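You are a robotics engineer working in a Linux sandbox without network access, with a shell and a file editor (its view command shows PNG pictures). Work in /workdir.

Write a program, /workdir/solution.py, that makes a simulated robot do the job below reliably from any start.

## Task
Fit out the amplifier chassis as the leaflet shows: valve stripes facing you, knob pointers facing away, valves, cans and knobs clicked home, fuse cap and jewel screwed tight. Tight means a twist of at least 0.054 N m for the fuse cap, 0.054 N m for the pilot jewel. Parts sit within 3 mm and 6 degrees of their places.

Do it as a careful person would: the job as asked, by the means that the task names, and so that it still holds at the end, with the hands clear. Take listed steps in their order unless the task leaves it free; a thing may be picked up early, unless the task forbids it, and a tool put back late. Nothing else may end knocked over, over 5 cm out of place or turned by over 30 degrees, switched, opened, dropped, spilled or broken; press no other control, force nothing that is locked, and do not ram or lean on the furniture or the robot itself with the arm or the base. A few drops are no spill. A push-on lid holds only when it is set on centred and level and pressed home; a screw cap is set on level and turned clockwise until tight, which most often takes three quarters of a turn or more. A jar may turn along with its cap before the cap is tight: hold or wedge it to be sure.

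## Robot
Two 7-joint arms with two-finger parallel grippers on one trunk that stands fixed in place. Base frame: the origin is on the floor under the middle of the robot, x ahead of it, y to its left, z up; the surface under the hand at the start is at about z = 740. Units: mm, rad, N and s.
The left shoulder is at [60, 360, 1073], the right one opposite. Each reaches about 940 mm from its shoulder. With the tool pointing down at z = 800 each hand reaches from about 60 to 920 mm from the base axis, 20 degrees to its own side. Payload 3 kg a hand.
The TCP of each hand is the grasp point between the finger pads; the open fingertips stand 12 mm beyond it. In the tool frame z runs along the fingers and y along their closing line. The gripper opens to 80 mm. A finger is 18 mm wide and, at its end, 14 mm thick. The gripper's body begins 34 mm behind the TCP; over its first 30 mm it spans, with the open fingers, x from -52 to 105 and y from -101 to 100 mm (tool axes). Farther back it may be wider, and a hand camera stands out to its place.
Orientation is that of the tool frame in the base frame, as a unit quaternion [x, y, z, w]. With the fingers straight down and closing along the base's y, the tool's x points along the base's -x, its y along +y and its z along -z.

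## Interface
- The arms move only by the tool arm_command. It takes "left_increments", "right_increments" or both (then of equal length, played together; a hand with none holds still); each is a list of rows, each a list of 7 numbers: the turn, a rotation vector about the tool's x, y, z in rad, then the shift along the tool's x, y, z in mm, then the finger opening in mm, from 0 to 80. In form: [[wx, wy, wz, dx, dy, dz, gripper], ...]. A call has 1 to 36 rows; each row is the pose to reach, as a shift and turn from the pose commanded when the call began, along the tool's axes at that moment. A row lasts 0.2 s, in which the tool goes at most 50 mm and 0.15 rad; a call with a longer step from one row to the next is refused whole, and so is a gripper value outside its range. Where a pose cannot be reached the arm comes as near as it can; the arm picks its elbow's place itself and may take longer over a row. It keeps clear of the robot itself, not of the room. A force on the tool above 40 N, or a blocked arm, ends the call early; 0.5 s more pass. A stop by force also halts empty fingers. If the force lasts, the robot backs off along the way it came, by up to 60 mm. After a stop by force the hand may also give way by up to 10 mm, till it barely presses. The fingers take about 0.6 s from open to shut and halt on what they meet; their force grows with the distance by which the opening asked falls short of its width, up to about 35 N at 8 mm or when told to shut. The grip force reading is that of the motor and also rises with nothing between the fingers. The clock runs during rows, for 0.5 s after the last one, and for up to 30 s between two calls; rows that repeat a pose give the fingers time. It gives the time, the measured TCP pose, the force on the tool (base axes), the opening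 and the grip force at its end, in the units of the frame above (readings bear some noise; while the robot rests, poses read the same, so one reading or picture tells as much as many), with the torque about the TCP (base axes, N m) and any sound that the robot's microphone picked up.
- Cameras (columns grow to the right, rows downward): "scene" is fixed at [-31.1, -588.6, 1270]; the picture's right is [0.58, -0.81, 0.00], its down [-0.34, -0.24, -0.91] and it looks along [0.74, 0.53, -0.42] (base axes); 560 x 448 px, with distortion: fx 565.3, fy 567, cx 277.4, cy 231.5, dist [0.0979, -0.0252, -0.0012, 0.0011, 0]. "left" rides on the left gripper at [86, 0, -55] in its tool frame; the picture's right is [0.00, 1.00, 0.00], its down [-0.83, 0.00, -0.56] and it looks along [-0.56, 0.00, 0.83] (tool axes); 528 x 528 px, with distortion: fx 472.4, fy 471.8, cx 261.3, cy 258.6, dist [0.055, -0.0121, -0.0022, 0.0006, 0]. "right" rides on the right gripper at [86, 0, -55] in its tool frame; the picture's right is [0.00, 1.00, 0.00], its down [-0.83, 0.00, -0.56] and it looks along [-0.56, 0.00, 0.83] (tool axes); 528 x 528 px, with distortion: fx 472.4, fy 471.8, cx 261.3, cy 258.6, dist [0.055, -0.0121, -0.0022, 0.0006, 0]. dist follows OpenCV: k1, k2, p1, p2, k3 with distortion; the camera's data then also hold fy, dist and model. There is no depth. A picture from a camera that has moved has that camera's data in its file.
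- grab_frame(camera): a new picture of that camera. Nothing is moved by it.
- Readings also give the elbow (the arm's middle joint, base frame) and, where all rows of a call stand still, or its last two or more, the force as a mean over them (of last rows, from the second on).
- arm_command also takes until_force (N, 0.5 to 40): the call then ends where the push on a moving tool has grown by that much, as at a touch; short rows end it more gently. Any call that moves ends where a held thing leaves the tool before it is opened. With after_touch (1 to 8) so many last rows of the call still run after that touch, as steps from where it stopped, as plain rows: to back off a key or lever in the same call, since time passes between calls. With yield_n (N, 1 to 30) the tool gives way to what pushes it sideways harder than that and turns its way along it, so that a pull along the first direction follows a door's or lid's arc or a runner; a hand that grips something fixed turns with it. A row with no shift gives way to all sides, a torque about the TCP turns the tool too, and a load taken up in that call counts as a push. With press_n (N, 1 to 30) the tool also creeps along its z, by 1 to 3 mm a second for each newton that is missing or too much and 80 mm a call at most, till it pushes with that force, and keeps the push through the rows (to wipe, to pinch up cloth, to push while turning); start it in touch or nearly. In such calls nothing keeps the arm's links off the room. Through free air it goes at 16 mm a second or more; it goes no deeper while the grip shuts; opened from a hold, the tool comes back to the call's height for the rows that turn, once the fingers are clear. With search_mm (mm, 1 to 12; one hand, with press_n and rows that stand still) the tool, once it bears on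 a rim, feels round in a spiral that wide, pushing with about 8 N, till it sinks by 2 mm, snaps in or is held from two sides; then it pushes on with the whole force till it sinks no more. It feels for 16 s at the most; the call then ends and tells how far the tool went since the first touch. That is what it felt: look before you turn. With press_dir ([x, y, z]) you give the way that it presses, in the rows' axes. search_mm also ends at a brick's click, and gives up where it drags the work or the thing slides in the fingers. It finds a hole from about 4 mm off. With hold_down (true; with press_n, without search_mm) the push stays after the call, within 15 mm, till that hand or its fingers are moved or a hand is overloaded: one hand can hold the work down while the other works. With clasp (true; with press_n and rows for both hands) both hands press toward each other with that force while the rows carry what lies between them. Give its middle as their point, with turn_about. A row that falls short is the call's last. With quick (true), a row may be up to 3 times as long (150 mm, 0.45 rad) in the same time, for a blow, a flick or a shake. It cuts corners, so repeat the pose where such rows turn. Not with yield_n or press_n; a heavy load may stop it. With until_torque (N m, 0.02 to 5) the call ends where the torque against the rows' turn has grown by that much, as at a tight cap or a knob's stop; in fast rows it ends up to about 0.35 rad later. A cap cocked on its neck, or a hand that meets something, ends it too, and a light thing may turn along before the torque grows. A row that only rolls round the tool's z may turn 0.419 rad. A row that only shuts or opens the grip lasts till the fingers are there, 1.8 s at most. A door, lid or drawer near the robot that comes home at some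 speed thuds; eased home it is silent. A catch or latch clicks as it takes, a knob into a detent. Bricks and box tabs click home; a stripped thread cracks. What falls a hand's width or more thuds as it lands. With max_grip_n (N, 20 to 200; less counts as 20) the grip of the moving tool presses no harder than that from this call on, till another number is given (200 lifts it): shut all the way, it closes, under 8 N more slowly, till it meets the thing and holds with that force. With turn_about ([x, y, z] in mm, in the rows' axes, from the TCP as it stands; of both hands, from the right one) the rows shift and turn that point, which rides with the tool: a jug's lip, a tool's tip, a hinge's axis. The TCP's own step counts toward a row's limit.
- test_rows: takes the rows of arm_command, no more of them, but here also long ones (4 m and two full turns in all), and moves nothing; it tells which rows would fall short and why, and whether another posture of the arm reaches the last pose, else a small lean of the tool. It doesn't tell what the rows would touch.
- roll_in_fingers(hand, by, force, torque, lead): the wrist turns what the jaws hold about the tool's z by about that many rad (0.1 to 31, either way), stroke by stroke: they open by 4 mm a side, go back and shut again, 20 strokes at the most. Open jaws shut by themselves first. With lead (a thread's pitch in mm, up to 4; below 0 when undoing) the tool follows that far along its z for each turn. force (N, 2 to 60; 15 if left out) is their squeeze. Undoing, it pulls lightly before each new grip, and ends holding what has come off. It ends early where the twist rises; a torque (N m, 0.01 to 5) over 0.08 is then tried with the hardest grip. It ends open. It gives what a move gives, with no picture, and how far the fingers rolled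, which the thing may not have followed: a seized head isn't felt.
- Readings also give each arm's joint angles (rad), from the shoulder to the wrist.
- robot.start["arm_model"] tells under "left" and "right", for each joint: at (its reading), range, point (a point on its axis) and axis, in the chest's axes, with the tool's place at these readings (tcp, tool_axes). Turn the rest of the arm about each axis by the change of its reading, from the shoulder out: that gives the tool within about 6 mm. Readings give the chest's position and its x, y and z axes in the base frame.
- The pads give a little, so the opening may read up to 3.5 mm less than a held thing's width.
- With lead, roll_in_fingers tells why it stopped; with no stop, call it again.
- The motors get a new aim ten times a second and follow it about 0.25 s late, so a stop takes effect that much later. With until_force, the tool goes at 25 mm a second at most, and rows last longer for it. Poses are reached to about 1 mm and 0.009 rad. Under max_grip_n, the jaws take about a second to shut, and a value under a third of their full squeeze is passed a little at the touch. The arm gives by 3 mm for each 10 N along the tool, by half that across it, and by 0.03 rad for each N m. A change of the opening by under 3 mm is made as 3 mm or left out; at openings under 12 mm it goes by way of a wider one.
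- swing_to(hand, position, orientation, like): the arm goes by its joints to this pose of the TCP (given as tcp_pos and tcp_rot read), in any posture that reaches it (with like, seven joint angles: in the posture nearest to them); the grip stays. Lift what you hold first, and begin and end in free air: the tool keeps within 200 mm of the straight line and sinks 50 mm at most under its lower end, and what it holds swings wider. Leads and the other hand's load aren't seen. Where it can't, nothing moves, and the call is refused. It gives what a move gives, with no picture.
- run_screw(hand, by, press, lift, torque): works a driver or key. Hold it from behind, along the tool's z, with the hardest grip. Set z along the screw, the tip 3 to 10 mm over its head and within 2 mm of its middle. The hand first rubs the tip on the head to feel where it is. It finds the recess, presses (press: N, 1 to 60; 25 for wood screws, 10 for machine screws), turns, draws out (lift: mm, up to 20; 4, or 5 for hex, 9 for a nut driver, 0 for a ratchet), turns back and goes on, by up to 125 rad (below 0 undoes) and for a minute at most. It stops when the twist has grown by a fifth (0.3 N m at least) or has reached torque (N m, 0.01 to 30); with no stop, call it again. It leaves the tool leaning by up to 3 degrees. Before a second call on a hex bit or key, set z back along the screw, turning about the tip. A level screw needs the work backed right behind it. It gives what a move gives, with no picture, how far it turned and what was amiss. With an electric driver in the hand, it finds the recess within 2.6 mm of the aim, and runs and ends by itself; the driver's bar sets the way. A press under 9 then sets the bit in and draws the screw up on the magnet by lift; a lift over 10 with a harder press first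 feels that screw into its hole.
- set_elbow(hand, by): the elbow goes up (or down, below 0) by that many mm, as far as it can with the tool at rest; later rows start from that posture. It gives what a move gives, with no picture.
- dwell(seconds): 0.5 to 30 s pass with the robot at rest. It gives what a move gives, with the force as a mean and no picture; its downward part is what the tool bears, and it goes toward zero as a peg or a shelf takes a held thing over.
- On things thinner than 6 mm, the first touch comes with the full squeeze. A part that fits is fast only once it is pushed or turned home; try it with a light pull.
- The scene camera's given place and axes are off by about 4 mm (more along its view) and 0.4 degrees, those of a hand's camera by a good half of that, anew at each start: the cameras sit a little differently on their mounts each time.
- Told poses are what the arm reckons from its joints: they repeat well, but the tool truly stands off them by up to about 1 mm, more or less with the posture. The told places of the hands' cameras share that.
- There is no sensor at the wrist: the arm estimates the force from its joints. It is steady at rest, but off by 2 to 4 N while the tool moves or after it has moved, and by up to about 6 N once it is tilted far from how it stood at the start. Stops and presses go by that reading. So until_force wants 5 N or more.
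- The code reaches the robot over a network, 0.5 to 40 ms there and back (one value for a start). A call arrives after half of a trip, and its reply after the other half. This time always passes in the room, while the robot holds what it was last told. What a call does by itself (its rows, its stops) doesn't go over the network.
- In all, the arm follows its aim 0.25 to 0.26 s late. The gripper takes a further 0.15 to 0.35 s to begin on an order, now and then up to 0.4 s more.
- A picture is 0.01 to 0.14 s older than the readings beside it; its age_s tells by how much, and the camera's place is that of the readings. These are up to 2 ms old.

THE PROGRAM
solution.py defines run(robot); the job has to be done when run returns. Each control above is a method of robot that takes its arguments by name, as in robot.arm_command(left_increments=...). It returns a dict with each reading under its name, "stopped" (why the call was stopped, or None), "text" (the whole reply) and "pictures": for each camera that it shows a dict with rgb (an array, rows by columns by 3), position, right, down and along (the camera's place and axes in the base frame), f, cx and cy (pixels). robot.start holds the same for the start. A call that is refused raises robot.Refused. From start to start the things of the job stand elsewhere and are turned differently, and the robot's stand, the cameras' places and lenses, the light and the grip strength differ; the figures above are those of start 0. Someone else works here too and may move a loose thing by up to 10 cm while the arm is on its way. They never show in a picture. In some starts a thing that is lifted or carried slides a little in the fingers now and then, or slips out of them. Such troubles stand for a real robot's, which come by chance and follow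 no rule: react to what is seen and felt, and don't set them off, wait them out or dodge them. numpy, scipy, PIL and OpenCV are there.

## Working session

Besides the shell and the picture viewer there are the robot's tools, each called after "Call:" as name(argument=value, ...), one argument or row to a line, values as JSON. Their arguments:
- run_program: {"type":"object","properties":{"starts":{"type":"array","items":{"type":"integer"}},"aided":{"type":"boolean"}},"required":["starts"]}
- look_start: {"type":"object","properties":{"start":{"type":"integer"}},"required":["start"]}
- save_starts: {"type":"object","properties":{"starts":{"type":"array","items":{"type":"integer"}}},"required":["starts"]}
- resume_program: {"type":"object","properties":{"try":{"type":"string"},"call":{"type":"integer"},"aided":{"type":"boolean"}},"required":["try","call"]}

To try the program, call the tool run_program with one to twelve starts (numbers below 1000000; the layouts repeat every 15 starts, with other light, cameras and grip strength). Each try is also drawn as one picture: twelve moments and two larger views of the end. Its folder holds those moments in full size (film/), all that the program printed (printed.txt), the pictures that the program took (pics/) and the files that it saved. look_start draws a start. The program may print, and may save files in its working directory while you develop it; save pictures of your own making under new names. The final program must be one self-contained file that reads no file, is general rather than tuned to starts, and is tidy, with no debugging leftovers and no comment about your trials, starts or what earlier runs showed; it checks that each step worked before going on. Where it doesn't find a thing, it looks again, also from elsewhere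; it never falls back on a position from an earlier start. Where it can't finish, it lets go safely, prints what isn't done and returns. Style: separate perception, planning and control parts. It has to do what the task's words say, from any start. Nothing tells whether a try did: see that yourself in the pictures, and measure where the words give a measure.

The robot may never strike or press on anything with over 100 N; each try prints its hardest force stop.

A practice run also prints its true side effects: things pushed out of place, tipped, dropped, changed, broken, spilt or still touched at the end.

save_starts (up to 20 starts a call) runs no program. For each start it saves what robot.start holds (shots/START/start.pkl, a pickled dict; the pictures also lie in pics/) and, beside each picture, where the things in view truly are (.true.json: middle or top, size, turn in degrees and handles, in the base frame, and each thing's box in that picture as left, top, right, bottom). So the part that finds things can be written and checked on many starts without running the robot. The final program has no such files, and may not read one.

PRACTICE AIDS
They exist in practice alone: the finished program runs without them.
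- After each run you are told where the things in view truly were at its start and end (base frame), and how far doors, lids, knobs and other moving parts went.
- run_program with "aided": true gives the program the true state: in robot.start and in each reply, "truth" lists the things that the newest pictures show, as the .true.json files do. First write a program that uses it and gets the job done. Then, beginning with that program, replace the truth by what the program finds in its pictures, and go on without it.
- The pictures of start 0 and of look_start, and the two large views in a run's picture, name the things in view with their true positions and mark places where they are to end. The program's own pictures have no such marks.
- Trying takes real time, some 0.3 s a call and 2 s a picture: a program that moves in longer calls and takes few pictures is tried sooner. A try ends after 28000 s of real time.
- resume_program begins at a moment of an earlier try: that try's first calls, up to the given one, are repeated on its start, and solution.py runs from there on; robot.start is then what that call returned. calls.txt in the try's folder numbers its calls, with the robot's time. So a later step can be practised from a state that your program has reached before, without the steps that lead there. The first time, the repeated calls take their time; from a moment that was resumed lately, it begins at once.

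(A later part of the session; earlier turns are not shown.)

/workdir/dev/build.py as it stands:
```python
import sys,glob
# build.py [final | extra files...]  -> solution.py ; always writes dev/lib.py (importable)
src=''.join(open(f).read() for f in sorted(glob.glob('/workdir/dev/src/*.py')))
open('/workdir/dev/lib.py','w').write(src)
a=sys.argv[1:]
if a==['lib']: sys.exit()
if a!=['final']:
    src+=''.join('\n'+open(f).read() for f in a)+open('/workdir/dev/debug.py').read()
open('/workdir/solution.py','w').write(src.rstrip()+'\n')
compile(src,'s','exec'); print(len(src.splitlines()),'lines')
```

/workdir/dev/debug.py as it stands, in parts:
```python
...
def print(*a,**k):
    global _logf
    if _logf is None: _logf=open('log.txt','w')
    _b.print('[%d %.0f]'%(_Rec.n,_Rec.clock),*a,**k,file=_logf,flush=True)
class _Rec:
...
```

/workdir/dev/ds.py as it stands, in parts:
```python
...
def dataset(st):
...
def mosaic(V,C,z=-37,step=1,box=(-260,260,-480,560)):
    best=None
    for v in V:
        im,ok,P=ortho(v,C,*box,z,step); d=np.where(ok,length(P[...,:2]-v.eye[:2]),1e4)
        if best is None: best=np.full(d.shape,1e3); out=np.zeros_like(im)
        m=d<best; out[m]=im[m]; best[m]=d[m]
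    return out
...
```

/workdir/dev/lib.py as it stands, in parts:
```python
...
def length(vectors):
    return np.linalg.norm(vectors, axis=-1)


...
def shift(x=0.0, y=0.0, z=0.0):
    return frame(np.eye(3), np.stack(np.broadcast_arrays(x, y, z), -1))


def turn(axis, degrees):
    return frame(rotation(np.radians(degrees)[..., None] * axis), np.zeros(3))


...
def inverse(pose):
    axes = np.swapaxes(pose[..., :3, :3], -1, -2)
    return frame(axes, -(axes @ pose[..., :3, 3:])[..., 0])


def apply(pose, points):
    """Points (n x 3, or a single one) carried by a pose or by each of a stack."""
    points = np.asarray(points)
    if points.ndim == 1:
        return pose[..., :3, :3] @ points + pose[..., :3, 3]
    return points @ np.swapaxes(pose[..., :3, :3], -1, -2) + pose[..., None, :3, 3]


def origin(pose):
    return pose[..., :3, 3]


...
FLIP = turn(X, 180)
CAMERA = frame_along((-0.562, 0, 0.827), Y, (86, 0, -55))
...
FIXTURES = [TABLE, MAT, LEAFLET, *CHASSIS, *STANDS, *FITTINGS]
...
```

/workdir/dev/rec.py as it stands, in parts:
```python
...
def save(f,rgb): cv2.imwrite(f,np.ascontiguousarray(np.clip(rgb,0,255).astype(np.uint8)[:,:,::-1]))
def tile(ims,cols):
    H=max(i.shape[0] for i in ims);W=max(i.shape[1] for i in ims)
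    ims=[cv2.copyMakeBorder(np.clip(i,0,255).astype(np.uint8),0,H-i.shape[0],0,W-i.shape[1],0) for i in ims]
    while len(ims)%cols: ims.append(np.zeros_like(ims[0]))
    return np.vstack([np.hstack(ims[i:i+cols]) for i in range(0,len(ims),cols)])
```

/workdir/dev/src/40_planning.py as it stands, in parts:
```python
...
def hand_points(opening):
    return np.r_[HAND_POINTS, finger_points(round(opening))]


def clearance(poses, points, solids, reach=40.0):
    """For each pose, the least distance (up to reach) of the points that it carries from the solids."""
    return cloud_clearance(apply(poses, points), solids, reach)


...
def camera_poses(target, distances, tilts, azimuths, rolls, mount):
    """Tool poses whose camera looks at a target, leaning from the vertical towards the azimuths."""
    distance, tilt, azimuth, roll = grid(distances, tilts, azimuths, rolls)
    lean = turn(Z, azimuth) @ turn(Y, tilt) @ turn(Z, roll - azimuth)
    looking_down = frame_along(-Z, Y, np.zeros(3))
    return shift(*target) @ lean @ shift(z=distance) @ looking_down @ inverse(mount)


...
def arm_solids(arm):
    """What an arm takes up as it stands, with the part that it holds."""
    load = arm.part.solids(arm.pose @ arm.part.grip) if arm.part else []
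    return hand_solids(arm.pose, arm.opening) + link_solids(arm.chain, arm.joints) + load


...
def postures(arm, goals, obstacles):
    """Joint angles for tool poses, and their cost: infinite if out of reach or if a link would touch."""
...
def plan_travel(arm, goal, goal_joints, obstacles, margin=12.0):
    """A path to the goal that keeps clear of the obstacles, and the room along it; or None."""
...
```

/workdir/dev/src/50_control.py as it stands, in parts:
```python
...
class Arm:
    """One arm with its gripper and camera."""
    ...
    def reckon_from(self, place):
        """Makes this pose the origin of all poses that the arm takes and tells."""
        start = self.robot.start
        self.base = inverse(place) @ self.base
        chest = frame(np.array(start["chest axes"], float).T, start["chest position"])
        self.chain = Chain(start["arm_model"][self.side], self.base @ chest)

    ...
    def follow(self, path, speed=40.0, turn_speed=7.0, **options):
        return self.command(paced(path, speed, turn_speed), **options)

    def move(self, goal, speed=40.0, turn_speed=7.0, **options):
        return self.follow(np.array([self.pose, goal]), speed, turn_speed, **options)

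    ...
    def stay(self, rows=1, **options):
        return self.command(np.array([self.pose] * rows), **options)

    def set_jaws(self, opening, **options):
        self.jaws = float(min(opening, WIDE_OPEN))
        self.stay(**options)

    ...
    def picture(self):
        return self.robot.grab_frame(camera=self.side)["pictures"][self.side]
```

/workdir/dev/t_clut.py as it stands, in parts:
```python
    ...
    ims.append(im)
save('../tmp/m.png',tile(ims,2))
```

```bash
cd /workdir; cat dev/exp2.py; cat dev/ds.py dev/rec.py; ls runs tmp | head -80
```

```text
class K:
    def __init__(s,L,w): s.length=L; s.width=w; s.body=[Solid.rod(16.5,14,L),Solid.rod(10,0,14)]; s.points=np.concatenate([b.surface(8) for b in s.body])
class P:
    def __init__(s,k): s.kind=k; s.grip=None
    def solids(s,pose): return [b.at(pose) for b in s.kind.body]
def run(robot):
    A={s:Arm(robot,s) for s in ('left','right')}; L,R=A['left'],A['right']; other={L:R,R:L}
    t=[t for t in robot.start['truth'] if t['name']=='amplifier chassis'][0]
    C=shift(t['centre'][0]+2,t['centre'][1],805)@turn(Z,t['yaw']+90)
    for a in A.values(): a.reckon_from(C)
    W=FIXTURES+[Solid.box((-200,200,-53),(230,450,-20))]
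    def rep(a,tag):
        print(tag,a.side,origin(a.pose),np.round(gap(a.aim,a.pose),2),'op',a.opening,'F',a.read('force'),'q',np.round(a.joints,2).tolist())
    def go(a,goal,q=None):
        ob=W+arm_solids(other[a])
        if q is None:
            q,c=postures(a,goal[None],ob); q=q[0]
        path=plan_travel(a,goal,q,ob)
        if path is None: print('NO PATH'); return False
        ok=a.follow(path); rep(a,'go %s dq %s'%(ok,np.round(a.joints-q,2).tolist())); return ok
    def truth(name):
        T=[t for t in _Rec.truth if t['name']==name]; t=max(T,key=lambda t:t['centre'][2]); print('  TRUTH',apply(inverse(C),np.array(t['centre'])),t['yaw'],t['tilt'])
        for a in A.values():
            if a.part: p=a.pose@a.part.grip; print('  MINE',apply(p,Z*a.part.kind.length/2),angle_between(axis(p),Z))
    def meet(h,visit,standoff,opening):
        g=other[h]
        for k,((hp,hq),(gp,gq)) in enumerate(plan_meetings(h,g,visit,standoff,opening,W)):
            if k>5: break
            if go(h,hp,hq) and go(g,gp,gq): return True
        print('NO MEETING'); return False
    def hand_over(h,s,b,r):
        g=other[h]; G=grasp_poses(s,b,r); part=h.part
        print('HANDOVER',s,b,r,'clear',clearance(G[None],hand_points(45),hand_solids(inverse(part.grip),33)))
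        g.set_jaws(45)
        if not meet(h,G,55,45): return False
        g.picture(); h.picture()
        ok=g.move(h.aim@part.grip@G,speed=10,until_force=10); rep(g,'approach %s'%ok)
        g.picture()
        if not ok: 
            g.move(g.aim@shift(z=-60)); return False
        g.set_jaws(0); rep(g,'shut'); rep(h,'other') 
        h.set_jaws(45); rep(h,'open'); 
        h.part=None; g.part=part; part.grip=inverse(G)
        h.move(h.aim@shift(z=-70)); rep(h,'back'); g.picture(); truth(name)
        h.move(shift(0,120 if h is L else -120,30)@h.aim)
        return True
    def look(h,s,az,d=170,el=0):
        g=other[h]; cam=shift(z=s)@turn(Z,az)@turn(Y,-el)@shift(x=d)@frame_along(-X,Y,np.zeros(3)); visit=cam@inverse(CAMERA)
        if meet(h,visit,0,80): g.picture(); truth(name); g.move(shift(0,100 if g is L else -100,30)@g.aim)
    park={'left':shift(380,560,1050)@turn(Y,180),'right':shift(380,-480,1050)@turn(Y,180)}
    go(R,inverse(C)@park['right'])
    st=[t for t in robot.start['truth'] if 'valve' in t['name'] and t['tilt']==0]
    V=int(robot.start['pictures']['scene']['rgb'].astype(int).sum())%2
    t=st[V%len(st)]; name=t['name']; n=t['size'][2]; print(t)
    part=P(K(n,33)); pose=inverse(C)@shift(*t['centre'])@shift(z=-n/2)@turn(Z,t['yaw']+270)
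    G=grasp_poses(n-24,0,0 if n>100 else 25)
    L.set_jaws(50); go(L,pose@G@shift(z=-70)); L.picture(); L.move(pose@G,speed=15); L.set_jaws(0); rep(L,'shut'); L.part=part; part.grip=inverse(G)
    L.move(shift(z=90)@L.aim); L.picture()
    look(L,n/2,90); look(L,n/2,20)
    if hand_over(L,24,90,100):
        look(R,n/2,-60)
        if hand_over(R,n-24,0,0):
            if hand_over(L,24,180,90):
                hand_over(R,n-24,0,0)
    h=L if L.part else R
    if h is L: go(R,inverse(C)@park['right'])
    else: go(L,inverse(C)@park['left'])
    if h is L and go(L,shift(62,84,40)@turn(Z,180)@inverse(part.grip)):
        L.picture(); truth(name)
        L.move(shift(z=-40)@L.aim,speed=5,until_force=8); rep(L,'touch'); L.set_jaws(45); L.move(shift(z=60)@L.aim)
from lib import *; from rec import *
def dataset(st):
    d=pickle.load(open(f'/workdir/tmp/set{st}.pkl','rb')); C=np.eye(4); V=[]
    for t in d['truth']: t['c']=apply(inverse(d['left']['C']),np.array(t['centre']))
    for side in ('right','left'):
        fix=C@inverse(d[side]['C'])
        for s in d[side]['shots']:
            T=fix@s['tool']
            v=View(s['pic'],T,d[side]['mount'],[f.at(T) for f in fingers(80)],CHASSIS); v.side=side; v.close=origin(T)[2]<150; v.file=s['file']
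            V.append(v)
    return C,V,d['truth']
def ortho(v,C,x0,x1,y0,y1,z,step=1,img=None):
    xs=np.arange(x1,x0,-step);ys=np.arange(y1,y0,-step)
    P=apply(C,np.stack(grid(xs,ys,[z]),-1)).reshape(len(xs),len(ys),3)
    return lookup(v.rgb if img is None else img,v.project(P)),v.shows(P),P
def mosaic(V,C,z=-37,step=1,box=(-260,260,-480,560)):
    best=None
    for v in V:
        im,ok,P=ortho(v,C,*box,z,step); d=np.where(ok,length(P[...,:2]-v.eye[:2]),1e4)
        if best is None: best=np.full(d.shape,1e3); out=np.zeros_like(im)
        m=d<best; out[m]=im[m]; best[m]=d[m]
    return out
KN={k.name:k for k in KINDS}
def overlay(v,kind,pose,size=200,half=None,col=(0,255,0)):
    c=v.project(apply(pose,kind.middle)); h=(half or kind.length/2+12)*v.focal[0]/length(apply(pose,kind.middle)-v.eye); sc=size/2/h
    M=np.array([[sc,0,size/2-sc*c[0]],[0,sc,size/2-sc*c[1]]])
    im=cv2.warpAffine((255*(np.clip(np.float32(v.rgb),0,255)/255)**0.7).astype(np.uint8),M,(size,size),flags=cv2.INTER_CUBIC)
    P=apply(pose,contour(kind,apply(inverse(pose),v.eye))[0]); ok=v.shows(P)
    for u,o in zip(v.project(P)@M[:,:2].T+M[:,2],ok):
        if o and 0<=u[0]<size-1 and 0<=u[1]<size-1: im[int(u[1]+.5),int(u[0]+.5)]=col
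    u=v.project(apply(pose,Z*kind.length))@M[:,:2].T+M[:,2]; cv2.circle(im,(int(u[0]),int(u[1])),3,(255,0,255),1)
    return im
def bestview(V,p): return min(V,key=lambda v:length(v.eye[:2]-p[:2])+1e3*(~v.shows(p+circle(25,np.arange(0,360,90)))).sum())
COUNTS={POWER:4,RECTIFIER:1,PREAMP:2,CAN:2,KNOB:4,CAP:1,JEWEL:1,FUSE:1}
def colours_of(V):
    for side in ('left','right'):
        vs=[v for v in V if v.side==side]
        if vs:
            t=measure_mat_tone(vs)
            for v in vs: v.mat_tone=t
    return [Colours(v) for v in V]
import pickle,glob,cv2,numpy as np,os,re
np.set_printoptions(precision=2,suppress=True,linewidth=200)
def records(d):
    out=[];f=open(d+'/rec.pkl','rb')
    while True:
        try: out.append(pickle.load(f))
        except Exception: return out
def shots(d,load=True):
    """every grabbed picture: dict(pic, cam, reading, truth, file)"""
    files=[f for f in sorted(glob.glob(d+'/pics/*.png'),key=lambda f:int(os.path.basename(f).split('_')[0])) if not os.path.basename(f).startswith('000_')]
    out=[];last=None;n=0
    for name,kw,r in records(d):
        if 'refused' in r: continue
        if name!='start': n+=1
        if name=='grab_frame':
            c=kw['camera']; f=files[len(out)]; assert c in f,(f,c)
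            p=dict(r['pictures'][c])
            if load: p['rgb']=cv2.imread(f)[:,:,::-1].copy()
            out.append(dict(pic=p,cam=c,reading=last,truth=r.get('truth'),file=f,n=n))
        elif 'clock' in r: last=r
    return out
def tcp(r,side):
    from scipy.spatial.transform import Rotation
    T=np.eye(4);T[:3,:3]=Rotation.from_quat(r[side+'_tcp_rot']).as_matrix();T[:3,3]=r[side+'_tcp_pos'];return T
def told(p):
    R=np.c_[p['right'],p['down'],p['along']];u,_,v=np.linalg.svd(R);T=np.eye(4);T[:3,:3]=u@v;T[:3,3]=p['position'];return T
def save(f,rgb): cv2.imwrite(f,np.ascontiguousarray(np.clip(rgb,0,255).astype(np.uint8)[:,:,::-1]))
def tile(ims,cols):
    H=max(i.shape[0] for i in ims);W=max(i.shape[1] for i in ims)
    ims=[cv2.copyMakeBorder(np.clip(i,0,255).astype(np.uint8),0,H-i.shape[0],0,W-i.shape[1],0) for i in ims]
    while len(ims)%cols: ims.append(np.zeros_like(ims[0]))
    return np.vstack([np.hstack(ims[i:i+cols]) for i in range(0,len(ims),cols)])
runs:
002_start0
003_start0
003_start1
004_start0
004_start15
005_start0
005_start15
005_start30
005_start45
005_start60
005_start75
006_start12
006_start27
006_start42
006_start57
006_start72
006_start87
007_start0
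007_start12
007_start30
007_start57
007_start60
007_start87
008_start0
008_start1
008_start10
008_start11
008_start2
008_start3
008_start4
008_start5
008_start6
008_start7
008_start8
008_start9
009_start0
009_start8

tmp:
a.png
a.txt
allviews.pkl
b.png
b.txt
c.png
cal.pkl
clut0.pkl
clut1.pkl
clut10.pkl
clut11.pkl
clut2.pkl
clut3.pkl
clut4.pkl
clut5.pkl
clut6.pkl
clut7.pkl
clut8.pkl
clut9.pkl
det0.pkl
det1.pkl
det10.pkl
det11.pkl
det2.pkl
det3.pkl
det4.pkl
det5.pkl
det6.pkl
det7.pkl
det8.pkl
det9.pkl
lab0.pkl
lab1.pkl
lab10.pkl
lab11.pkl
lab2.pkl
lab3.pkl
lab4.pkl
lab5.pkl
lab6.pkl
```

```bash
cd /workdir; cat dev/exp1.py; cat dev/layouts.py; ls runs/008_start0 runs/008_start0/film | head -40
```

```text
def go(arm,goals,solids,costs=0):
    q,ok=arm.chain.solve(goals,arm.joints)
    cost=abs(q-arm.joints).max(1)*0.5+arm.chain.strain(q)+costs+1e3*~ok
    cost+=1e3*(clearance(goals,hand_points(80),solids)<15)
    for i in np.argsort(cost)[:5]:
        if cost[i]>500: break
        for path,guess in travel_paths(arm.chain,arm.aim,arm.joints,goals[i],q[i]):
            qq,good=arm.chain.solve(path,guess,12,False)
            if good[1:].all() and clearance(path,hand_points(80),solids).min()>10:
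                r=arm.follow(path)
                print(arm.side,'ok' if r else 'SHORT',origin(arm.pose),np.round(gap(arm.aim,arm.pose),2),'q',np.round(q[i],2).tolist(),'dq',np.round(arm.joints-q[i],2).tolist())
                return r
    print('no way'); return False
def run(robot):
    A={s:Arm(robot,s) for s in ('left','right')}
    t=[t for t in robot.start['truth'] if t['name']=='amplifier chassis'][0]
    C=shift(t['centre'][0]+2,t['centre'][1],805)@turn(Z,t['yaw']+90)
    solids=[s.at(C) for s in CHASSIS+[LEAFLET]]+[Solid.box((0,-2000,0),(2000,2000,860))]
    park={'left':shift(380,560,1050)@turn(Y,180),'right':shift(380,-480,1050)@turn(Y,180)}
    go(A['left'],park['left'][None],solids)
    for side,sg in (('right',-1),('left',1)):
        a=A[side]
        if side=='right':
            if go(a,camera_poses((610,60,805),[450],[20],[180,210],[0],CAMERA),solids): a.picture()
        for tilt,az,roll in ((34,180,0),(34,180+50,50),(34,180-50,-50),(8,180,0),(25,180-sg*90,-sg*90),(12,180-sg*20,180),(48,180-sg*20,-sg*20)):
            g=camera_poses(apply(C,np.array([30.,20,14])),[270],[tilt],[az],[roll],CAMERA)
            g=np.concatenate([turn(Z,0)@g,camera_poses(apply(C,np.array([30.,20,14])),[290],[tilt+10],[az-sg*15],[roll-sg*15],CAMERA)])
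            if go(a,g,solids,np.array([0,5])): a.picture()
        pts={'right':[(-160,-90),(-110,-310),(0,-340),(110,-310)],'left':[(-160,110),(-110,350),(10,380),(120,320)]}[side]
        for x,y in pts:
            g=camera_poses(apply(C,np.array([x,y,MAT_LEVEL])),[370],[0],[0],np.arange(0,360,30),CAMERA)
            if go(a,g,solids): a.picture()
        T=[t for t in _Rec.truth if 'chassis' not in t['name']]
        for t in T[:3]:
            g=shift(*t['centre'])@shift(z=70)@turn(Z,np.array([0,-30,30]))@turn(Y,180)
            if go(a,g,solids[:-1],np.array([0,1,1])): a.picture()
        go(a,park[side][None],solids[:-1])
import json,glob,numpy as np
for s in range(15):
    T={}
    for f in glob.glob(f'shots/{s}/pics/*.true.json'):
        for t in json.load(open(f))['things']:
            T[(t['name'],tuple(t['centre']))]=t
    C=[t for t in T.values() if t['name']=='amplifier chassis'][0]
    c=np.array(C['centre'])*[1,1,0]+[2,0,0]
    print('S',s,'chassis',c[:2],C['yaw'], len(T))
    print('   '+'; '.join('%s(%d,%d,%d y%d t%d)'%(t['name'].split()[0][:4]+t['name'].split()[-1][:1],*(np.array(t['centre'])-c),t['yaw'],t['tilt']) for t in sorted(T.values(),key=lambda t:t['name']) if t is not C))
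runs/008_start0:
calls.txt
film
film.png
log.txt
pics
printed.txt
rec.pkl
solution.py

runs/008_start0/film:
00_0s.png
01_6s.png
02_11s.png
03_16s.png
04_24s.png
05_30s.png
06_44s.png
07_51s.png
08_59s.png
09_65s.png
10_74s.png
11_74s.png
```

```bash
cd /workdir/dev; export OMP_NUM_THREADS=1; python3 build.py lib; cat > t_mos.py <<'E'
from ds import *
import sys
ims=[]
for st in map(int,sys.argv[1:]):
    C,V,T=dataset(st); V=[v for v in V if not v.close]
    m=mosaic(V,C,z=-37,step=0.8,box=(-240,200,-480,500))
    m=(255*(np.clip(m,0,255)/255)**0.75).astype(np.uint8).copy()
    cv2.putText(m,str(st),(10,30),0,1,(255,255,0),2); ims.append(m)
save('../tmp/m.png',tile(ims,1))
E
rm -f ../tmp/m.png; python3 t_mos.py 9 11
```

```text
(no output)
```

View /workdir/tmp/m.png

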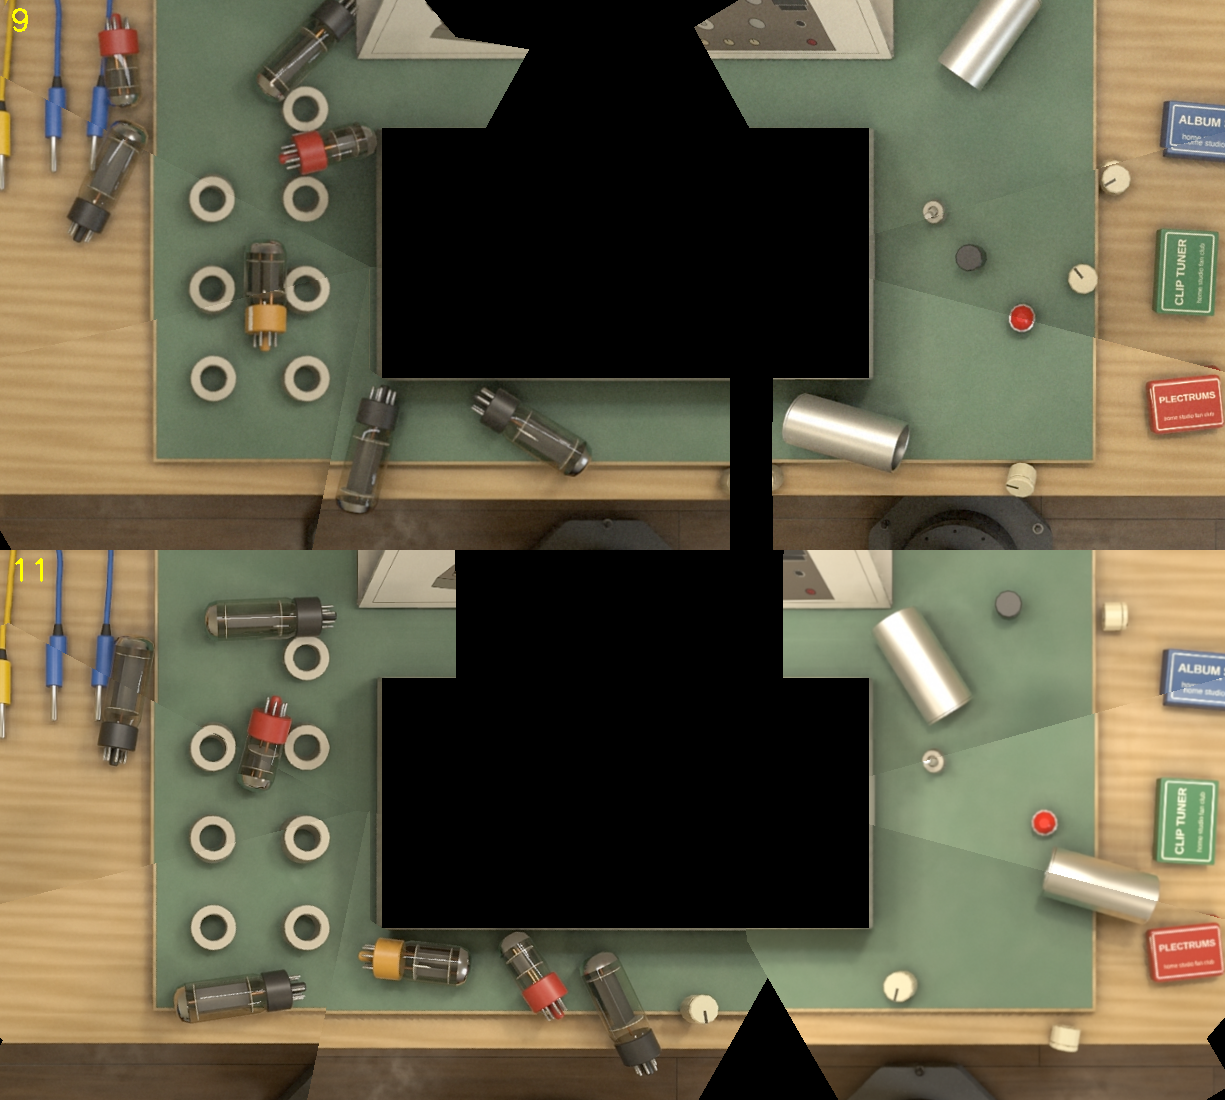

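```bash
cd /workdir; cat > dev/exp3.py <<'E'
def run(robot):
    A={s:Arm(robot,s) for s in ('left','right')}; L,R=A['left'],A['right']; other={L:R,R:L}
    t=[t for t in robot.start['truth'] if t['name']=='amplifier chassis'][0]
    C=shift(t['centre'][0]+2,t['centre'][1],805)@turn(Z,t['yaw']+90)
    for a in A.values(): a.reckon_from(C)
    W=FIXTURES
    def go(a,goal,q=None):
        ob=W+arm_solids(other[a])
        if q is None:
            q,c=postures(a,goal[None],ob); q=q[0]
        path=plan_travel(a,goal,q,ob)
        if path is None: print('NO PATH'); return False
        return a.follow(path[0])
    def near(p):
        T=[(length(apply(inverse(C),np.array(t['centre']))[:2]-p[:2]),t) for t in _Rec.truth if 'chassis' not in t['name']]
        d,t=min(T,key=lambda x:x[0]); c=apply(inverse(C),np.array(t['centre'])); print('  TRUTH',t['name'],c,t['yaw'],t['tilt'],t['size']); return d,c,t
    def look(a,p):
        g=camera_poses((p[0],p[1],-40),[240],[0,15],[90,180,270],np.arange(0,360,45),CAMERA)
        q,c=postures(a,g,W+arm_solids(other[a])); c+=1e3*(clearance(g,hand_points(80),W)<25)
        go(a,g[c.argmin()],q[c.argmin()]); a.picture()
    park={'left':shift(380,560,1050)@turn(Y,180),'right':shift(380,-480,1050)@turn(Y,180)}
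    for a in A.values(): go(a,inverse(C)@park[a.side])
    jobs=[((-16,213),[((-80,0),6)]),((92,-423),[((-30,0),5)]),((-129,167),[((-30,0),6),((0,40),10)]),((132,-391),[((-25,0),5)]),((-187,-317),[((0,25),5)]),((-35,289),[((40,0),4)]),((100,399),[((-50,0),6)]),((108,-239),[((0,-30),6),((-30,0),6)])]
    for p,moves in jobs:
        p=np.array(p,float); a=L if p[1]>0 else R
        look(a,p); d,c,t=near(p)
        if d<9:
          for m,f in moves:
            m=np.r_[m,0.]; r=min(t['size'])/2
            start=shift(c[0],c[1],c[2]+r+12)@turn(Z,np.arange(0,360,15))@FLIP
            room=np.min([clearance(shift(*m*k)@start,hand_points(0),W) for k in (0,.5,1)],0)
            q,cost=postures(a,shift(z=25)@start,W); cost+=30/np.maximum(room,.1); i=cost.argmin(); print('room',room[i],'yaw',i*15)
            a.set_jaws(0); go(a,shift(z=25)@start[i],q[i])
            a.move(shift(z=-8)@start[i],4,until_force=5); print('touch',origin(a.pose),a.force,'expected',origin(start[i]))
            a.stay(3,press_n=f); print('press',origin(a.pose),a.force)
            a.move(shift(*m)@a.pose,3,press_n=f); print('dragged',origin(a.pose),a.force); a.picture(); near(c+m/2)
            a.move(shift(z=5)@a.pose,1); a.move(shift(z=40)@a.pose); look(a,p); d,c,t=near(c+m/2)
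        go(a,inverse(C)@park[a.side])
E
python3 dev/build.py dev/exp3.py
```

```text
1721 lines
```

Call:
run_program(
  starts=[3,6,7,9,11],
  aided=true,
)

```text
start 3: the program ran to its end; ended at 77 s after 36 calls; force stops 0; side effects: none; picture: runs/010_start3/film.png
truly, at the start (base frame, mm): amplifier chassis middle [548.0, 125.0, 811.0], turned -90.0 degrees; mains fuse middle [581.0, -120.0, 768.0], turned -90.0 degrees; power valve middle [552.0, 474.0, 768.0], turned -175.0 degrees; power valve middle [405.0, 305.0, 768.0], turned 28.0 degrees; power valve middle [677.0, 453.0, 768.0], turned 41.0 degrees; power valve middle [664.0, 380.0, 807.0], turned -96.0 degrees; preamp valve middle [435.0, 491.0, 768.0], turned -55.0 degrees; preamp valve middle [750.0, 403.0, 767.0], turned -96.0 degrees; rectifier valve middle [650.0, 524.0, 756.0], turned 89.0 degrees; screening can middle [754.0, -143.0, 772.0], turned 109.0 degrees; screening can middle [382.0, -133.0, 772.0], turned 5.0 degrees; pointer knob middle [665.0, -241.0, 761.0], turned -15.0 degrees; pointer knob middle [422.0, -240.0, 761.0], turned -31.0 degrees; pointer knob middle [359.0, 96.0, 751.0], turned 78.0 degrees; pointer knob middle [519.0, -161.0, 761.0], turned 147.0 degrees; fuse cap middle [559.0, -238.0, 764.0], turned -156.0 degrees
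truly, at the end (base frame, mm): amplifier chassis middle [548.0, 125.0, 811.0], turned -90.0 degrees; mains fuse middle [581.0, -120.0, 768.0], turned -90.0 degrees; power valve middle [551.0, 474.0, 768.0], turned -171.0 degrees; power valve middle [405.0, 305.0, 768.0], turned 28.0 degrees; power valve middle [677.0, 453.0, 768.0], turned 41.0 degrees; power valve middle [664.0, 380.0, 807.0], turned -96.0 degrees; preamp valve middle [435.0, 491.0, 768.0], turned -55.0 degrees; preamp valve middle [750.0, 403.0, 767.0], turned -96.0 degrees; rectifier valve middle [600.0, 527.0, 756.0], turned 84.0 degrees; screening can middle [754.0, -143.0, 772.0], turned 109.0 degrees; screening can middle [382.0, -133.0, 772.0], turned 5.0 degrees; pointer knob middle [665.0, -241.0, 761.0], turned -15.0 degrees; pointer knob middle [422.0, -240.0, 761.0], turned -31.0 degrees; pointer knob middle [359.0, 96.0, 751.0], turned 78.0 degrees; pointer knob middle [519.0, -161.0, 761.0], turned 147.0 degrees; fuse cap middle [559.0, -238.0, 764.0], turned -156.0 degrees

start 6: the program ran to its end; ended at 78 s after 35 calls; force stops 0; side effects: none; picture: runs/010_start6/film.png
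truly, at the start (base frame, mm): amplifier chassis middle [548.0, 25.0, 811.0], turned -90.0 degrees; mains fuse middle [581.0, -220.0, 768.0], turned -90.0 degrees; power valve middle [396.0, 194.0, 768.0], turned -1.0 degrees; power valve middle [559.0, 454.0, 756.0], turned -85.0 degrees; power valve middle [664.0, 280.0, 807.0], turned -96.0 degrees; preamp valve middle [369.0, 49.0, 764.0], turned 136.0 degrees; preamp valve middle [717.0, 274.0, 768.0], turned -154.0 degrees; rectifier valve middle [652.0, 398.0, 768.0], turned 172.0 degrees; screening can middle [697.0, -219.0, 772.0], turned -3.0 degrees; screening can middle [492.0, -384.0, 765.0], turned -63.0 degrees; pointer knob middle [430.0, -272.0, 761.0], turned -92.0 degrees; pointer knob middle [418.0, -324.0, 761.0], turned 98.0 degrees; pointer knob middle [591.0, -313.0, 761.0], turned 122.0 degrees; pointer knob middle [365.0, -2.0, 754.0], turned 162.0 degrees; fuse cap middle [393.0, -150.0, 764.0], turned -156.0 degrees; pilot jewel middle [640.0, -395.0, 750.0], turned -78.0 degrees
truly, at the end (base frame, mm): amplifier chassis middle [548.0, 25.0, 811.0], turned -90.0 degrees; power valve middle [465.0, 238.0, 768.0], turned -92.0 degrees; power valve middle [396.0, 194.0, 768.0], turned 0.0 degrees; power valve middle [559.0, 454.0, 756.0], turned -85.0 degrees; power valve middle [664.0, 280.0, 807.0], turned -96.0 degrees; preamp valve middle [369.0, 49.0, 764.0], turned 136.0 degrees; preamp valve middle [717.0, 274.0, 768.0], turned -154.0 degrees; rectifier valve middle [652.0, 398.0, 768.0], turned 172.0 degrees; screening can middle [697.0, -219.0, 772.0], turned -3.0 degrees; screening can middle [492.0, -384.0, 765.0], turned -63.0 degrees; pointer knob middle [430.0, -272.0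, 761.0], turned -92.0 degrees; pointer knob middle [418.0, -324.0, 761.0], turned 98.0 degrees; pointer knob middle [591.0, -313.0, 761.0], turned 122.0 degrees; pointer knob middle [365.0, -2.0, 754.0], turned 162.0 degrees; fuse cap middle [393.0, -150.0, 764.0], turned -156.0 degrees; pilot jewel middle [640.0, -395.0, 750.0], turned -78.0 degrees

start 7: the program ran to its end; ended at 72 s after 36 calls; force stops 0; side effects: none; picture: runs/010_start7/film.png
truly, at the start (base frame, mm): amplifier chassis middle [598.0, 75.0, 811.0], turned -90.0 degrees; mains fuse middle [631.0, -170.0, 768.0], turned -90.0 degrees; power valve middle [464.0, 117.0, 768.0], turned -33.0 degrees; power valve middle [449.0, 260.0, 768.0], turned -57.0 degrees; power valve middle [707.0, 401.0, 768.0], turned 137.0 degrees; power valve middle [751.0, 329.0, 768.0], turned 153.0 degrees; preamp valve middle [599.0, 521.0, 756.0], turned -114.0 degrees; preamp valve middle [677.0, 300.0, 768.0], turned 73.0 degrees; rectifier valve middle [532.0, 350.0, 768.0], turned 173.0 degrees; screening can middle [794.0, -201.0, 772.0], turned 35.0 degrees; screening can middle [555.0, -183.0, 772.0], turned -39.0 degrees; pointer knob middle [620.0, -257.0, 761.0], turned -88.0 degrees; pointer knob middle [733.0, -318.0, 754.0], turned -133.0 degrees; pointer knob middle [451.0, -155.0, 761.0], turned 23.0 degrees; pointer knob middle [675.0, -225.0, 761.0], turned -65.0 degrees; fuse cap middle [548.0, -288.0, 764.0], turned 11.0 degrees
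truly, at the end (base frame, mm): amplifier chassis middle [598.0, 75.0, 811.0], turned -90.0 degrees; power valve middle [464.0, 117.0, 768.0], turned -33.0 degrees; power valve middle [449.0, 260.0, 768.0], turned -57.0 degrees; power valve middle [707.0, 401.0, 768.0], turned 137.0 degrees; power valve middle [751.0, 329.0, 768.0], turned 153.0 degrees; preamp valve middle [599.0, 521.0, 756.0], turned -114.0 degrees; preamp valve middle [677.0, 300.0, 768.0], turned 73.0 degrees; rectifier valve middle [532.0, 350.0, 768.0], turned 173.0 degrees; screening can middle [794.0, -201.0, 772.0], turned 35.0 degrees; screening can middle [555.0, -183.0, 772.0], turned -39.0 degrees; pointer knob middle [620.0, -257.0, 761.0], turned -88.0 degrees; pointer knob middle [718.0, -327.0, 751.0], turned -131.0 degrees; pointer knob middle [451.0, -155.0, 761.0], turned 23.0 degrees; pointer knob middle [675.0, -225.0, 761.0], turned -65.0 degrees; fuse cap middle [548.0, -288.0, 764.0], turned 11.0 degrees; pilot jewel middle [443.0, -283.0, 762.0], turned 51.0 degrees

start 9: the program ran to its end; ended at 84 s after 46 calls; force stops 1, the hardest at 40 N; side effects: none; picture: runs/010_start9/film.png
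truly, at the start (base frame, mm): amplifier chassis middle [548.0, 175.0, 811.0], turned -90.0 degrees; mains fuse middle [581.0, -70.0, 768.0], turned -90.0 degrees; power valve middle [406.0, 251.0, 768.0], turned -32.0 degrees; power valve middle [391.0, 380.0, 768.0], turned -105.0 degrees; power valve middle [605.0, 593.0, 756.0], turned 64.0 degrees; power valve middle [714.0, 429.0, 768.0], turned -137.0 degrees; preamp valve middle [704.0, 581.0, 756.0], turned -75.0 degrees; preamp valve middle [633.0, 413.0, 767.0], turned 4.0 degrees; rectifier valve middle [515.0, 463.0, 768.0], turned -91.0 degrees; screening can middle [724.0, -116.0, 772.0], turned -67.0 degrees; screening can middle [405.0, -6.0, 772.0], turned 107.0 degrees; pointer knob middle [365.0, -142.0, 754.0], turned -16.0 degrees; pointer knob middle [364.0, 74.0, 749.0], turned 68.0 degrees; pointer knob middle [528.0, -191.0, 761.0], turned -51.0 degrees; pointer knob middle [610.0, -219.0, 749.0], turned 31.0 degrees; fuse cap middle [545.0, -101.0, 764.0], turned 21.0 degrees
truly, at the end (base frame, mm): amplifier chassis middle [548.0, 175.0, 811.0], turned -90.0 degrees; power valve middle [406.0, 251.0, 768.0], turned -32.0 degrees; power valve middle [391.0, 380.0, 768.0], turned -105.0 degrees; power valve middle [605.0, 593.0, 756.0], turned 64.0 degrees; power valve middle [714.0, 429.0, 768.0], turned -137.0 degrees; preamp valve middle [704.0, 581.0, 756.0], turned -75.0 degrees; preamp valve middle [633.0, 413.0, 767.0], turned 4.0 degrees; rectifier valve middle [517.0, 463.0, 768.0], turned -91.0 degrees; screening can middle [724.0, -116.0, 772.0], turned -67.0 degrees; screening can middle [405.0, -6.0, 772.0], turned 107.0 degrees; pointer knob middle [361.0, -127.0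, 751.0], turned 38.0 degrees; pointer knob middle [364.0, 74.0, 749.0], turned 68.0 degrees; pointer knob middle [528.0, -191.0, 761.0], turned -51.0 degrees; pointer knob middle [610.0, -219.0, 749.0], turned 31.0 degrees; fuse cap middle [545.0, -101.0, 764.0], turned 21.0 degrees; pilot jewel middle [497.0, -142.0, 762.0], turned -168.0 degrees

start 11: the program ran to its end; ended at 117 s after 66 calls; force stops 1, the hardest at 40 N; side effects: none; picture: runs/010_start11/film.png
truly, at the start (base frame, mm): amplifier chassis middle [648.0, 75.0, 811.0], turned -90.0 degrees; mains fuse middle [681.0, -170.0, 768.0], turned -90.0 degrees; power valve middle [479.0, 78.0, 768.0], turned 117.0 degrees; power valve middle [493.0, 384.0, 768.0], turned -172.0 degrees; power valve middle [731.0, 477.0, 756.0], turned 81.0 degrees; power valve middle [795.0, 360.0, 768.0], turned -177.0 degrees; preamp valve middle [509.0, 148.0, 768.0], turned 114.0 degrees; preamp valve middle [696.0, 364.0, 768.0], turned -114.0 degrees; rectifier valve middle [520.0, 243.0, 768.0], turned -7.0 degrees; screening can middle [758.0, -164.0, 772.0], turned -160.0 degrees; screening can middle [582.0, -303.0, 772.0], turned -141.0 degrees; pointer knob middle [799.0, -320.0, 751.0], turned 4.0 degrees; pointer knob middle [483.0, 13.0, 761.0], turned 99.0 degrees; pointer knob middle [501.0, -144.0, 761.0], turned 76.0 degrees; pointer knob middle [457.0, -279.0, 751.0], turned -10.0 degrees; fuse cap middle [806.0, -232.0, 764.0], turned -58.0 degrees
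truly, at the end (base frame, mm): amplifier chassis middle [648.0, 75.0, 811.0], turned -90.0 degrees; mains fuse middle [681.0, -170.0, 768.0], turned -90.0 degrees; power valve middle [731.0, 477.0, 756.0], turned 81.0 degrees; power valve middle [795.0, 360.0, 768.0], turned -177.0 degrees; preamp valve middle [696.0, 364.0, 768.0], turned -114.0 degrees; screening can middle [736.0, -190.0, 772.0], turned -143.0 degrees; screening can middle [582.0, -303.0, 772.0], turned -141.0 degrees; pointer knob middle [799.0, -320.0, 751.0], turned 4.0 degrees; pointer knob middle [457.0, -279.0, 751.0], turned -10.0 degrees; fuse cap middle [806.0, -232.0, 764.0], turned -58.0 degrees; pilot jewel middle [632.0, -260.0, 762.0], turned -120.0 degrees; mailer left front ear middle [516.0, -550.0, 741.0], turned to -0.0 degrees (shut 90.0, open 0.0); plectrum tin middle [528.0, -380.0, 748.0], turned -84.0 degrees; mailer left inner wall middle [613.0, -476.0, 741.0], turned to 0.0 degrees (shut 90.0, open 0.0); mailer left wall top middle [613.0, -510.0, 741.0], turned to 0.0 degrees (shut 90.0, open 0.0); mailer left outer wall middle [613.0, -545.0, 741.0], turned to 0.0 degrees (shut 90.0, open 0.0)
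truly, parts that move: mailer left front ear turns from 90 (shut) to 0 (open) degrees: -0 at the start, -0 to -0 on the way, -0 at the end; mailer left inner wall turns from 90 (shut) to 0 (open) degrees: 0 at the start, 0 to 0 on the way, 0 at the end; mailer left wall top turns from 90 (shut) to 0 (open) degrees: 0 at the start, 0 to 0 on the way, 0 at the end; mailer left outer wall turns from 90 (shut) to 0 (open) degrees: 0 at the start, 0 to 0 on the way, 0 at the end
```

```bash
cd /workdir; for s in 3 6 7 9 11; do echo == $s; grep -A7 -B1 "room" runs/010_start$s/log.txt | cut -c1-170; done
```

```text
== 3
[22 50]   TRUTH rectifier valve [100. 399. -49.] 89.0 92 [33.0, 33.0, 90.0]
[22 50] room 22.808989455914087 yaw 90
[25 55]    >> arm_command ["stopped in row 8 (left hand): the force on the tool changed by as much as was asked; the commanded pose now lies on the row's line, as far alo
[25 55] touch [100.  398.5 -19.6] [-1.1  0.  -0.2] expected [100.  399.  -20.5]
[26 56] press [101.4 399.2 -19.3] [-0.5  0.   6.5]
[27 60] dragged [ 51.5 398.8 -20. ] [ 3.7 -0.2  4.6]
[28 60]   TRUTH rectifier valve [ 52. 402. -49.] 85.0 90 [33.0, 33.0, 90.0]
[32 64]   TRUTH rectifier valve [ 50. 402. -49.] 84.0 90 [33.0, 33.0, 90.0]
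[35 72]   TRUTH mains fuse [  31. -245.  -37.] -90.0 0 [6.0, 6.0, 32.0]
== 6
[4 8]   TRUTH power valve [-16. 214. -37.] -92.0 91 [33.0, 33.0, 106.0]
[4 8] room 6.999999999999972 yaw 90
[5 10] NO PATH
[6 17]    >> arm_command ["stopped in row 32 (left hand): the force on the tool changed by as much as was asked; the commanded pose now lies on the row's line, as far alo
[6 17] touch [-15.7 213.6  -8. ] [-0.7  0.2 -2.8] expected [-16.  214.   -8.5]
[7 18] press [-15.4 212.6  -8.3] [-1.6 -0.4  6.4]
[8 24] dragged [-94.3 213.5  -8.5] [5.6 0.  3.5]
[9 24]   TRUTH power valve [-83. 213. -37.] -92.0 91 [33.0, 33.0, 106.0]
[13 28]   TRUTH power valve [-85. 213. -37.] -92.0 91 [33.0, 33.0, 106.0]
== 7
[13 29]   TRUTH pointer knob [ 133. -393.  -51.] -133.0 39 [23.0, 23.0, 18.0]
[13 29] room 11.704699910719626 yaw 270
[16 34]    >> arm_command ["stopped in row 7 (right hand): the force on the tool changed by as much as was asked; the commanded pose now lies on the row's line, as far al
[16 34] touch [ 133.1 -392.6  -24.5] [-0.3 -1.3  1.7] expected [ 133. -393.  -30.]
[17 35] press [ 133.5 -392.4  -24.7] [-0.8 -1.2  4.7]
[18 38] dragged [ 109.1 -393.1  -23.7] [ 0.6 -0.6  6.4]
[19 38]   TRUTH pointer knob [ 121. -394.  -51.] -98.0 57 [23.0, 23.0, 18.0]
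[23 41]   TRUTH pointer knob [ 118. -402.  -54.] -131.0 86 [23.0, 23.0, 18.0]
[26 48]   TRUTH pilot jewel [-157. -358.  -43.] 51.0 0 [19.0, 19.0, 20.0]
== 9
[16 35]   TRUTH pointer knob [-185. -317.  -51.] -16.0 40 [23.0, 23.0, 18.0]
[16 35] room 11.704699910719626 yaw 180
[19 41]    >> arm_command ["stopped in row 7 (right hand): the force on the tool changed by as much as was asked; the commanded pose now lies on the row's line, as far al
[19 41] touch [-185.  -316.2  -25.1] [-0.7  1.3  1.4] expected [-185. -317.  -30.]
[20 42] press [-184.9 -316.1  -25.2] [-1.7  0.8  6.4]
[21 44] dragged [-185.  -291.6  -28.5] [-0.8  1.8  1.3]
[22 44]   TRUTH pointer knob [-189. -302.  -54.] 38.0 86 [23.0, 23.0, 18.0]
[26 48]   TRUTH pointer knob [-189. -302.  -54.] 38.0 86 [23.0, 23.0, 18.0]
[29 54]   TRUTH rectifier valve [-35. 288. -37.] -91.0 90 [33.0, 33.0, 90.0]
[29 54] room 16.5 yaw 150
[32 60]    >> arm_command ["stopped in row 9 (left hand): the force on the tool changed by as much as was asked; the commanded pose now lies on the row's line, as far alo
[32 60] touch [-34.1 289.2  -8.2] [ 1.7  0.  -1.5] expected [-35.  288.   -8.5]
[33 61] press [-34.  288.7  -8.4] [2.2 1.7 3.5]
[34 62]    >> arm_command ['stops so far: 1, the hardest at 40 N', 'stopped in row 2 (left hand): the force on the tool passed its limit at 40 N (the readings are from af
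[34 62] dragged [-32.5 289.5  -8.3] [2.3 0.1 0.2]
[35 62]   TRUTH rectifier valve [-33. 288. -37.] -91.0 90 [33.0, 33.0, 90.0]
[36 64]    >> arm_command ['stops so far: 1, the hardest at 40 N']
== 11
[10 22]   TRUTH rectifier valve [-130.  168.  -37.] -7.0 92 [33.0, 33.0, 90.0]
[10 22] room 17.888565521164736 yaw 180
[13 29]    >> arm_command ["stopped in row 9 (left hand): the force on the tool changed by as much as was asked; the commanded pose now lies on the row's line, as far alo
[13 29] touch [-129.2  167.7   -8. ] [0.7 1.1 0.8] expected [-130.   168.    -8.5]
[14 30] press [-128.7  167.7   -8.1] [1.3 0.6 6.7]
[15 33] dragged [-158.8  169.3   -9. ] [1.2 3.2 5.1]
[16 33]   TRUTH rectifier valve [-145.  169.  -37.] -10.0 91 [33.0, 33.0, 90.0]
[20 38]   TRUTH rectifier valve [-146.  169.  -37.] -6.0 90 [33.0, 33.0, 90.0]
[20 38] room 26.653628483590545 yaw 165
[23 43]    >> arm_command ["stopped in row 9 (left hand): the force on the tool changed by as much as was asked; the commanded pose now lies on the row's line, as far alo
[23 43] touch [-145.9  169.6   -8.2] [ 0.9 -0.1  0.5] expected [-146.   169.    -8.5]
[24 44] press [-145.2  169.4   -8.5] [-1.   0.6  9.9]
[25 47]    >> arm_command ['stops so far: 1, the hardest at 40 N', 'stopped in row 11 (left hand): the force on the tool passed its limit at 40 N (the readings are from a
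[25 47] dragged [-145.3  192.9   -8.4] [ 1.   0.3 -0.5]
[26 47]   TRUTH rectifier valve [-143.  184.  -37.] -6.0 90 [33.0, 33.0, 90.0]
[27 49]    >> arm_command ['stops so far: 1, the hardest at 40 N']
--
[45 82]   TRUTH screening can [ 108. -239.  -33.] -160.0 90 [40.0, 40.0, 85.0]
[45 82] room 14.749564086009777 yaw 255
[46 84]    >> arm_command ['stops so far: 1, the hardest at 40 N']
[47 90]    >> arm_command ['stops so far: 1, the hardest at 40 N']
[48 92]    >> arm_command ['stops so far: 1, the hardest at 40 N', "stopped in row 9 (right hand): the force on the tool changed by as much as was asked; the commanded po
[48 92] touch [ 108.4 -238.8   -1.9] [ 0.6 -0.4  1.8] expected [ 108. -239.   -1.]
[49 94]    >> arm_command ['stops so far: 1, the hardest at 40 N']
[49 94] press [ 108.5 -238.8   -2. ] [-1.5 -1.   6.5]
[50 96]    >> arm_command ['stops so far: 1, the hardest at 40 N']
--
[55 101]   TRUTH screening can [ 105. -266.  -33.] -132.0 90 [40.0, 40.0, 85.0]
[55 101] room 27.0 yaw 270
[56 102]    >> arm_command ['stops so far: 1, the hardest at 40 N']
[57 104]    >> arm_command ['stops so far: 1, the hardest at 40 N']
[58 106]    >> arm_command ['stops so far: 1, the hardest at 40 N', "stopped in row 9 (right hand): the force on the tool changed by as much as was asked; the commanded p
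[58 106] touch [ 105.2 -266.    -2. ] [ 0.3 -0.5  1.1] expected [ 105. -266.   -1.]
[59 107]    >> arm_command ['stops so far: 1, the hardest at 40 N']
[59 107] press [ 105.3 -266.    -2.1] [-1.5 -1.3  6.1]
[60 110]    >> arm_command ['stops so far: 1, the hardest at 40 N']
```

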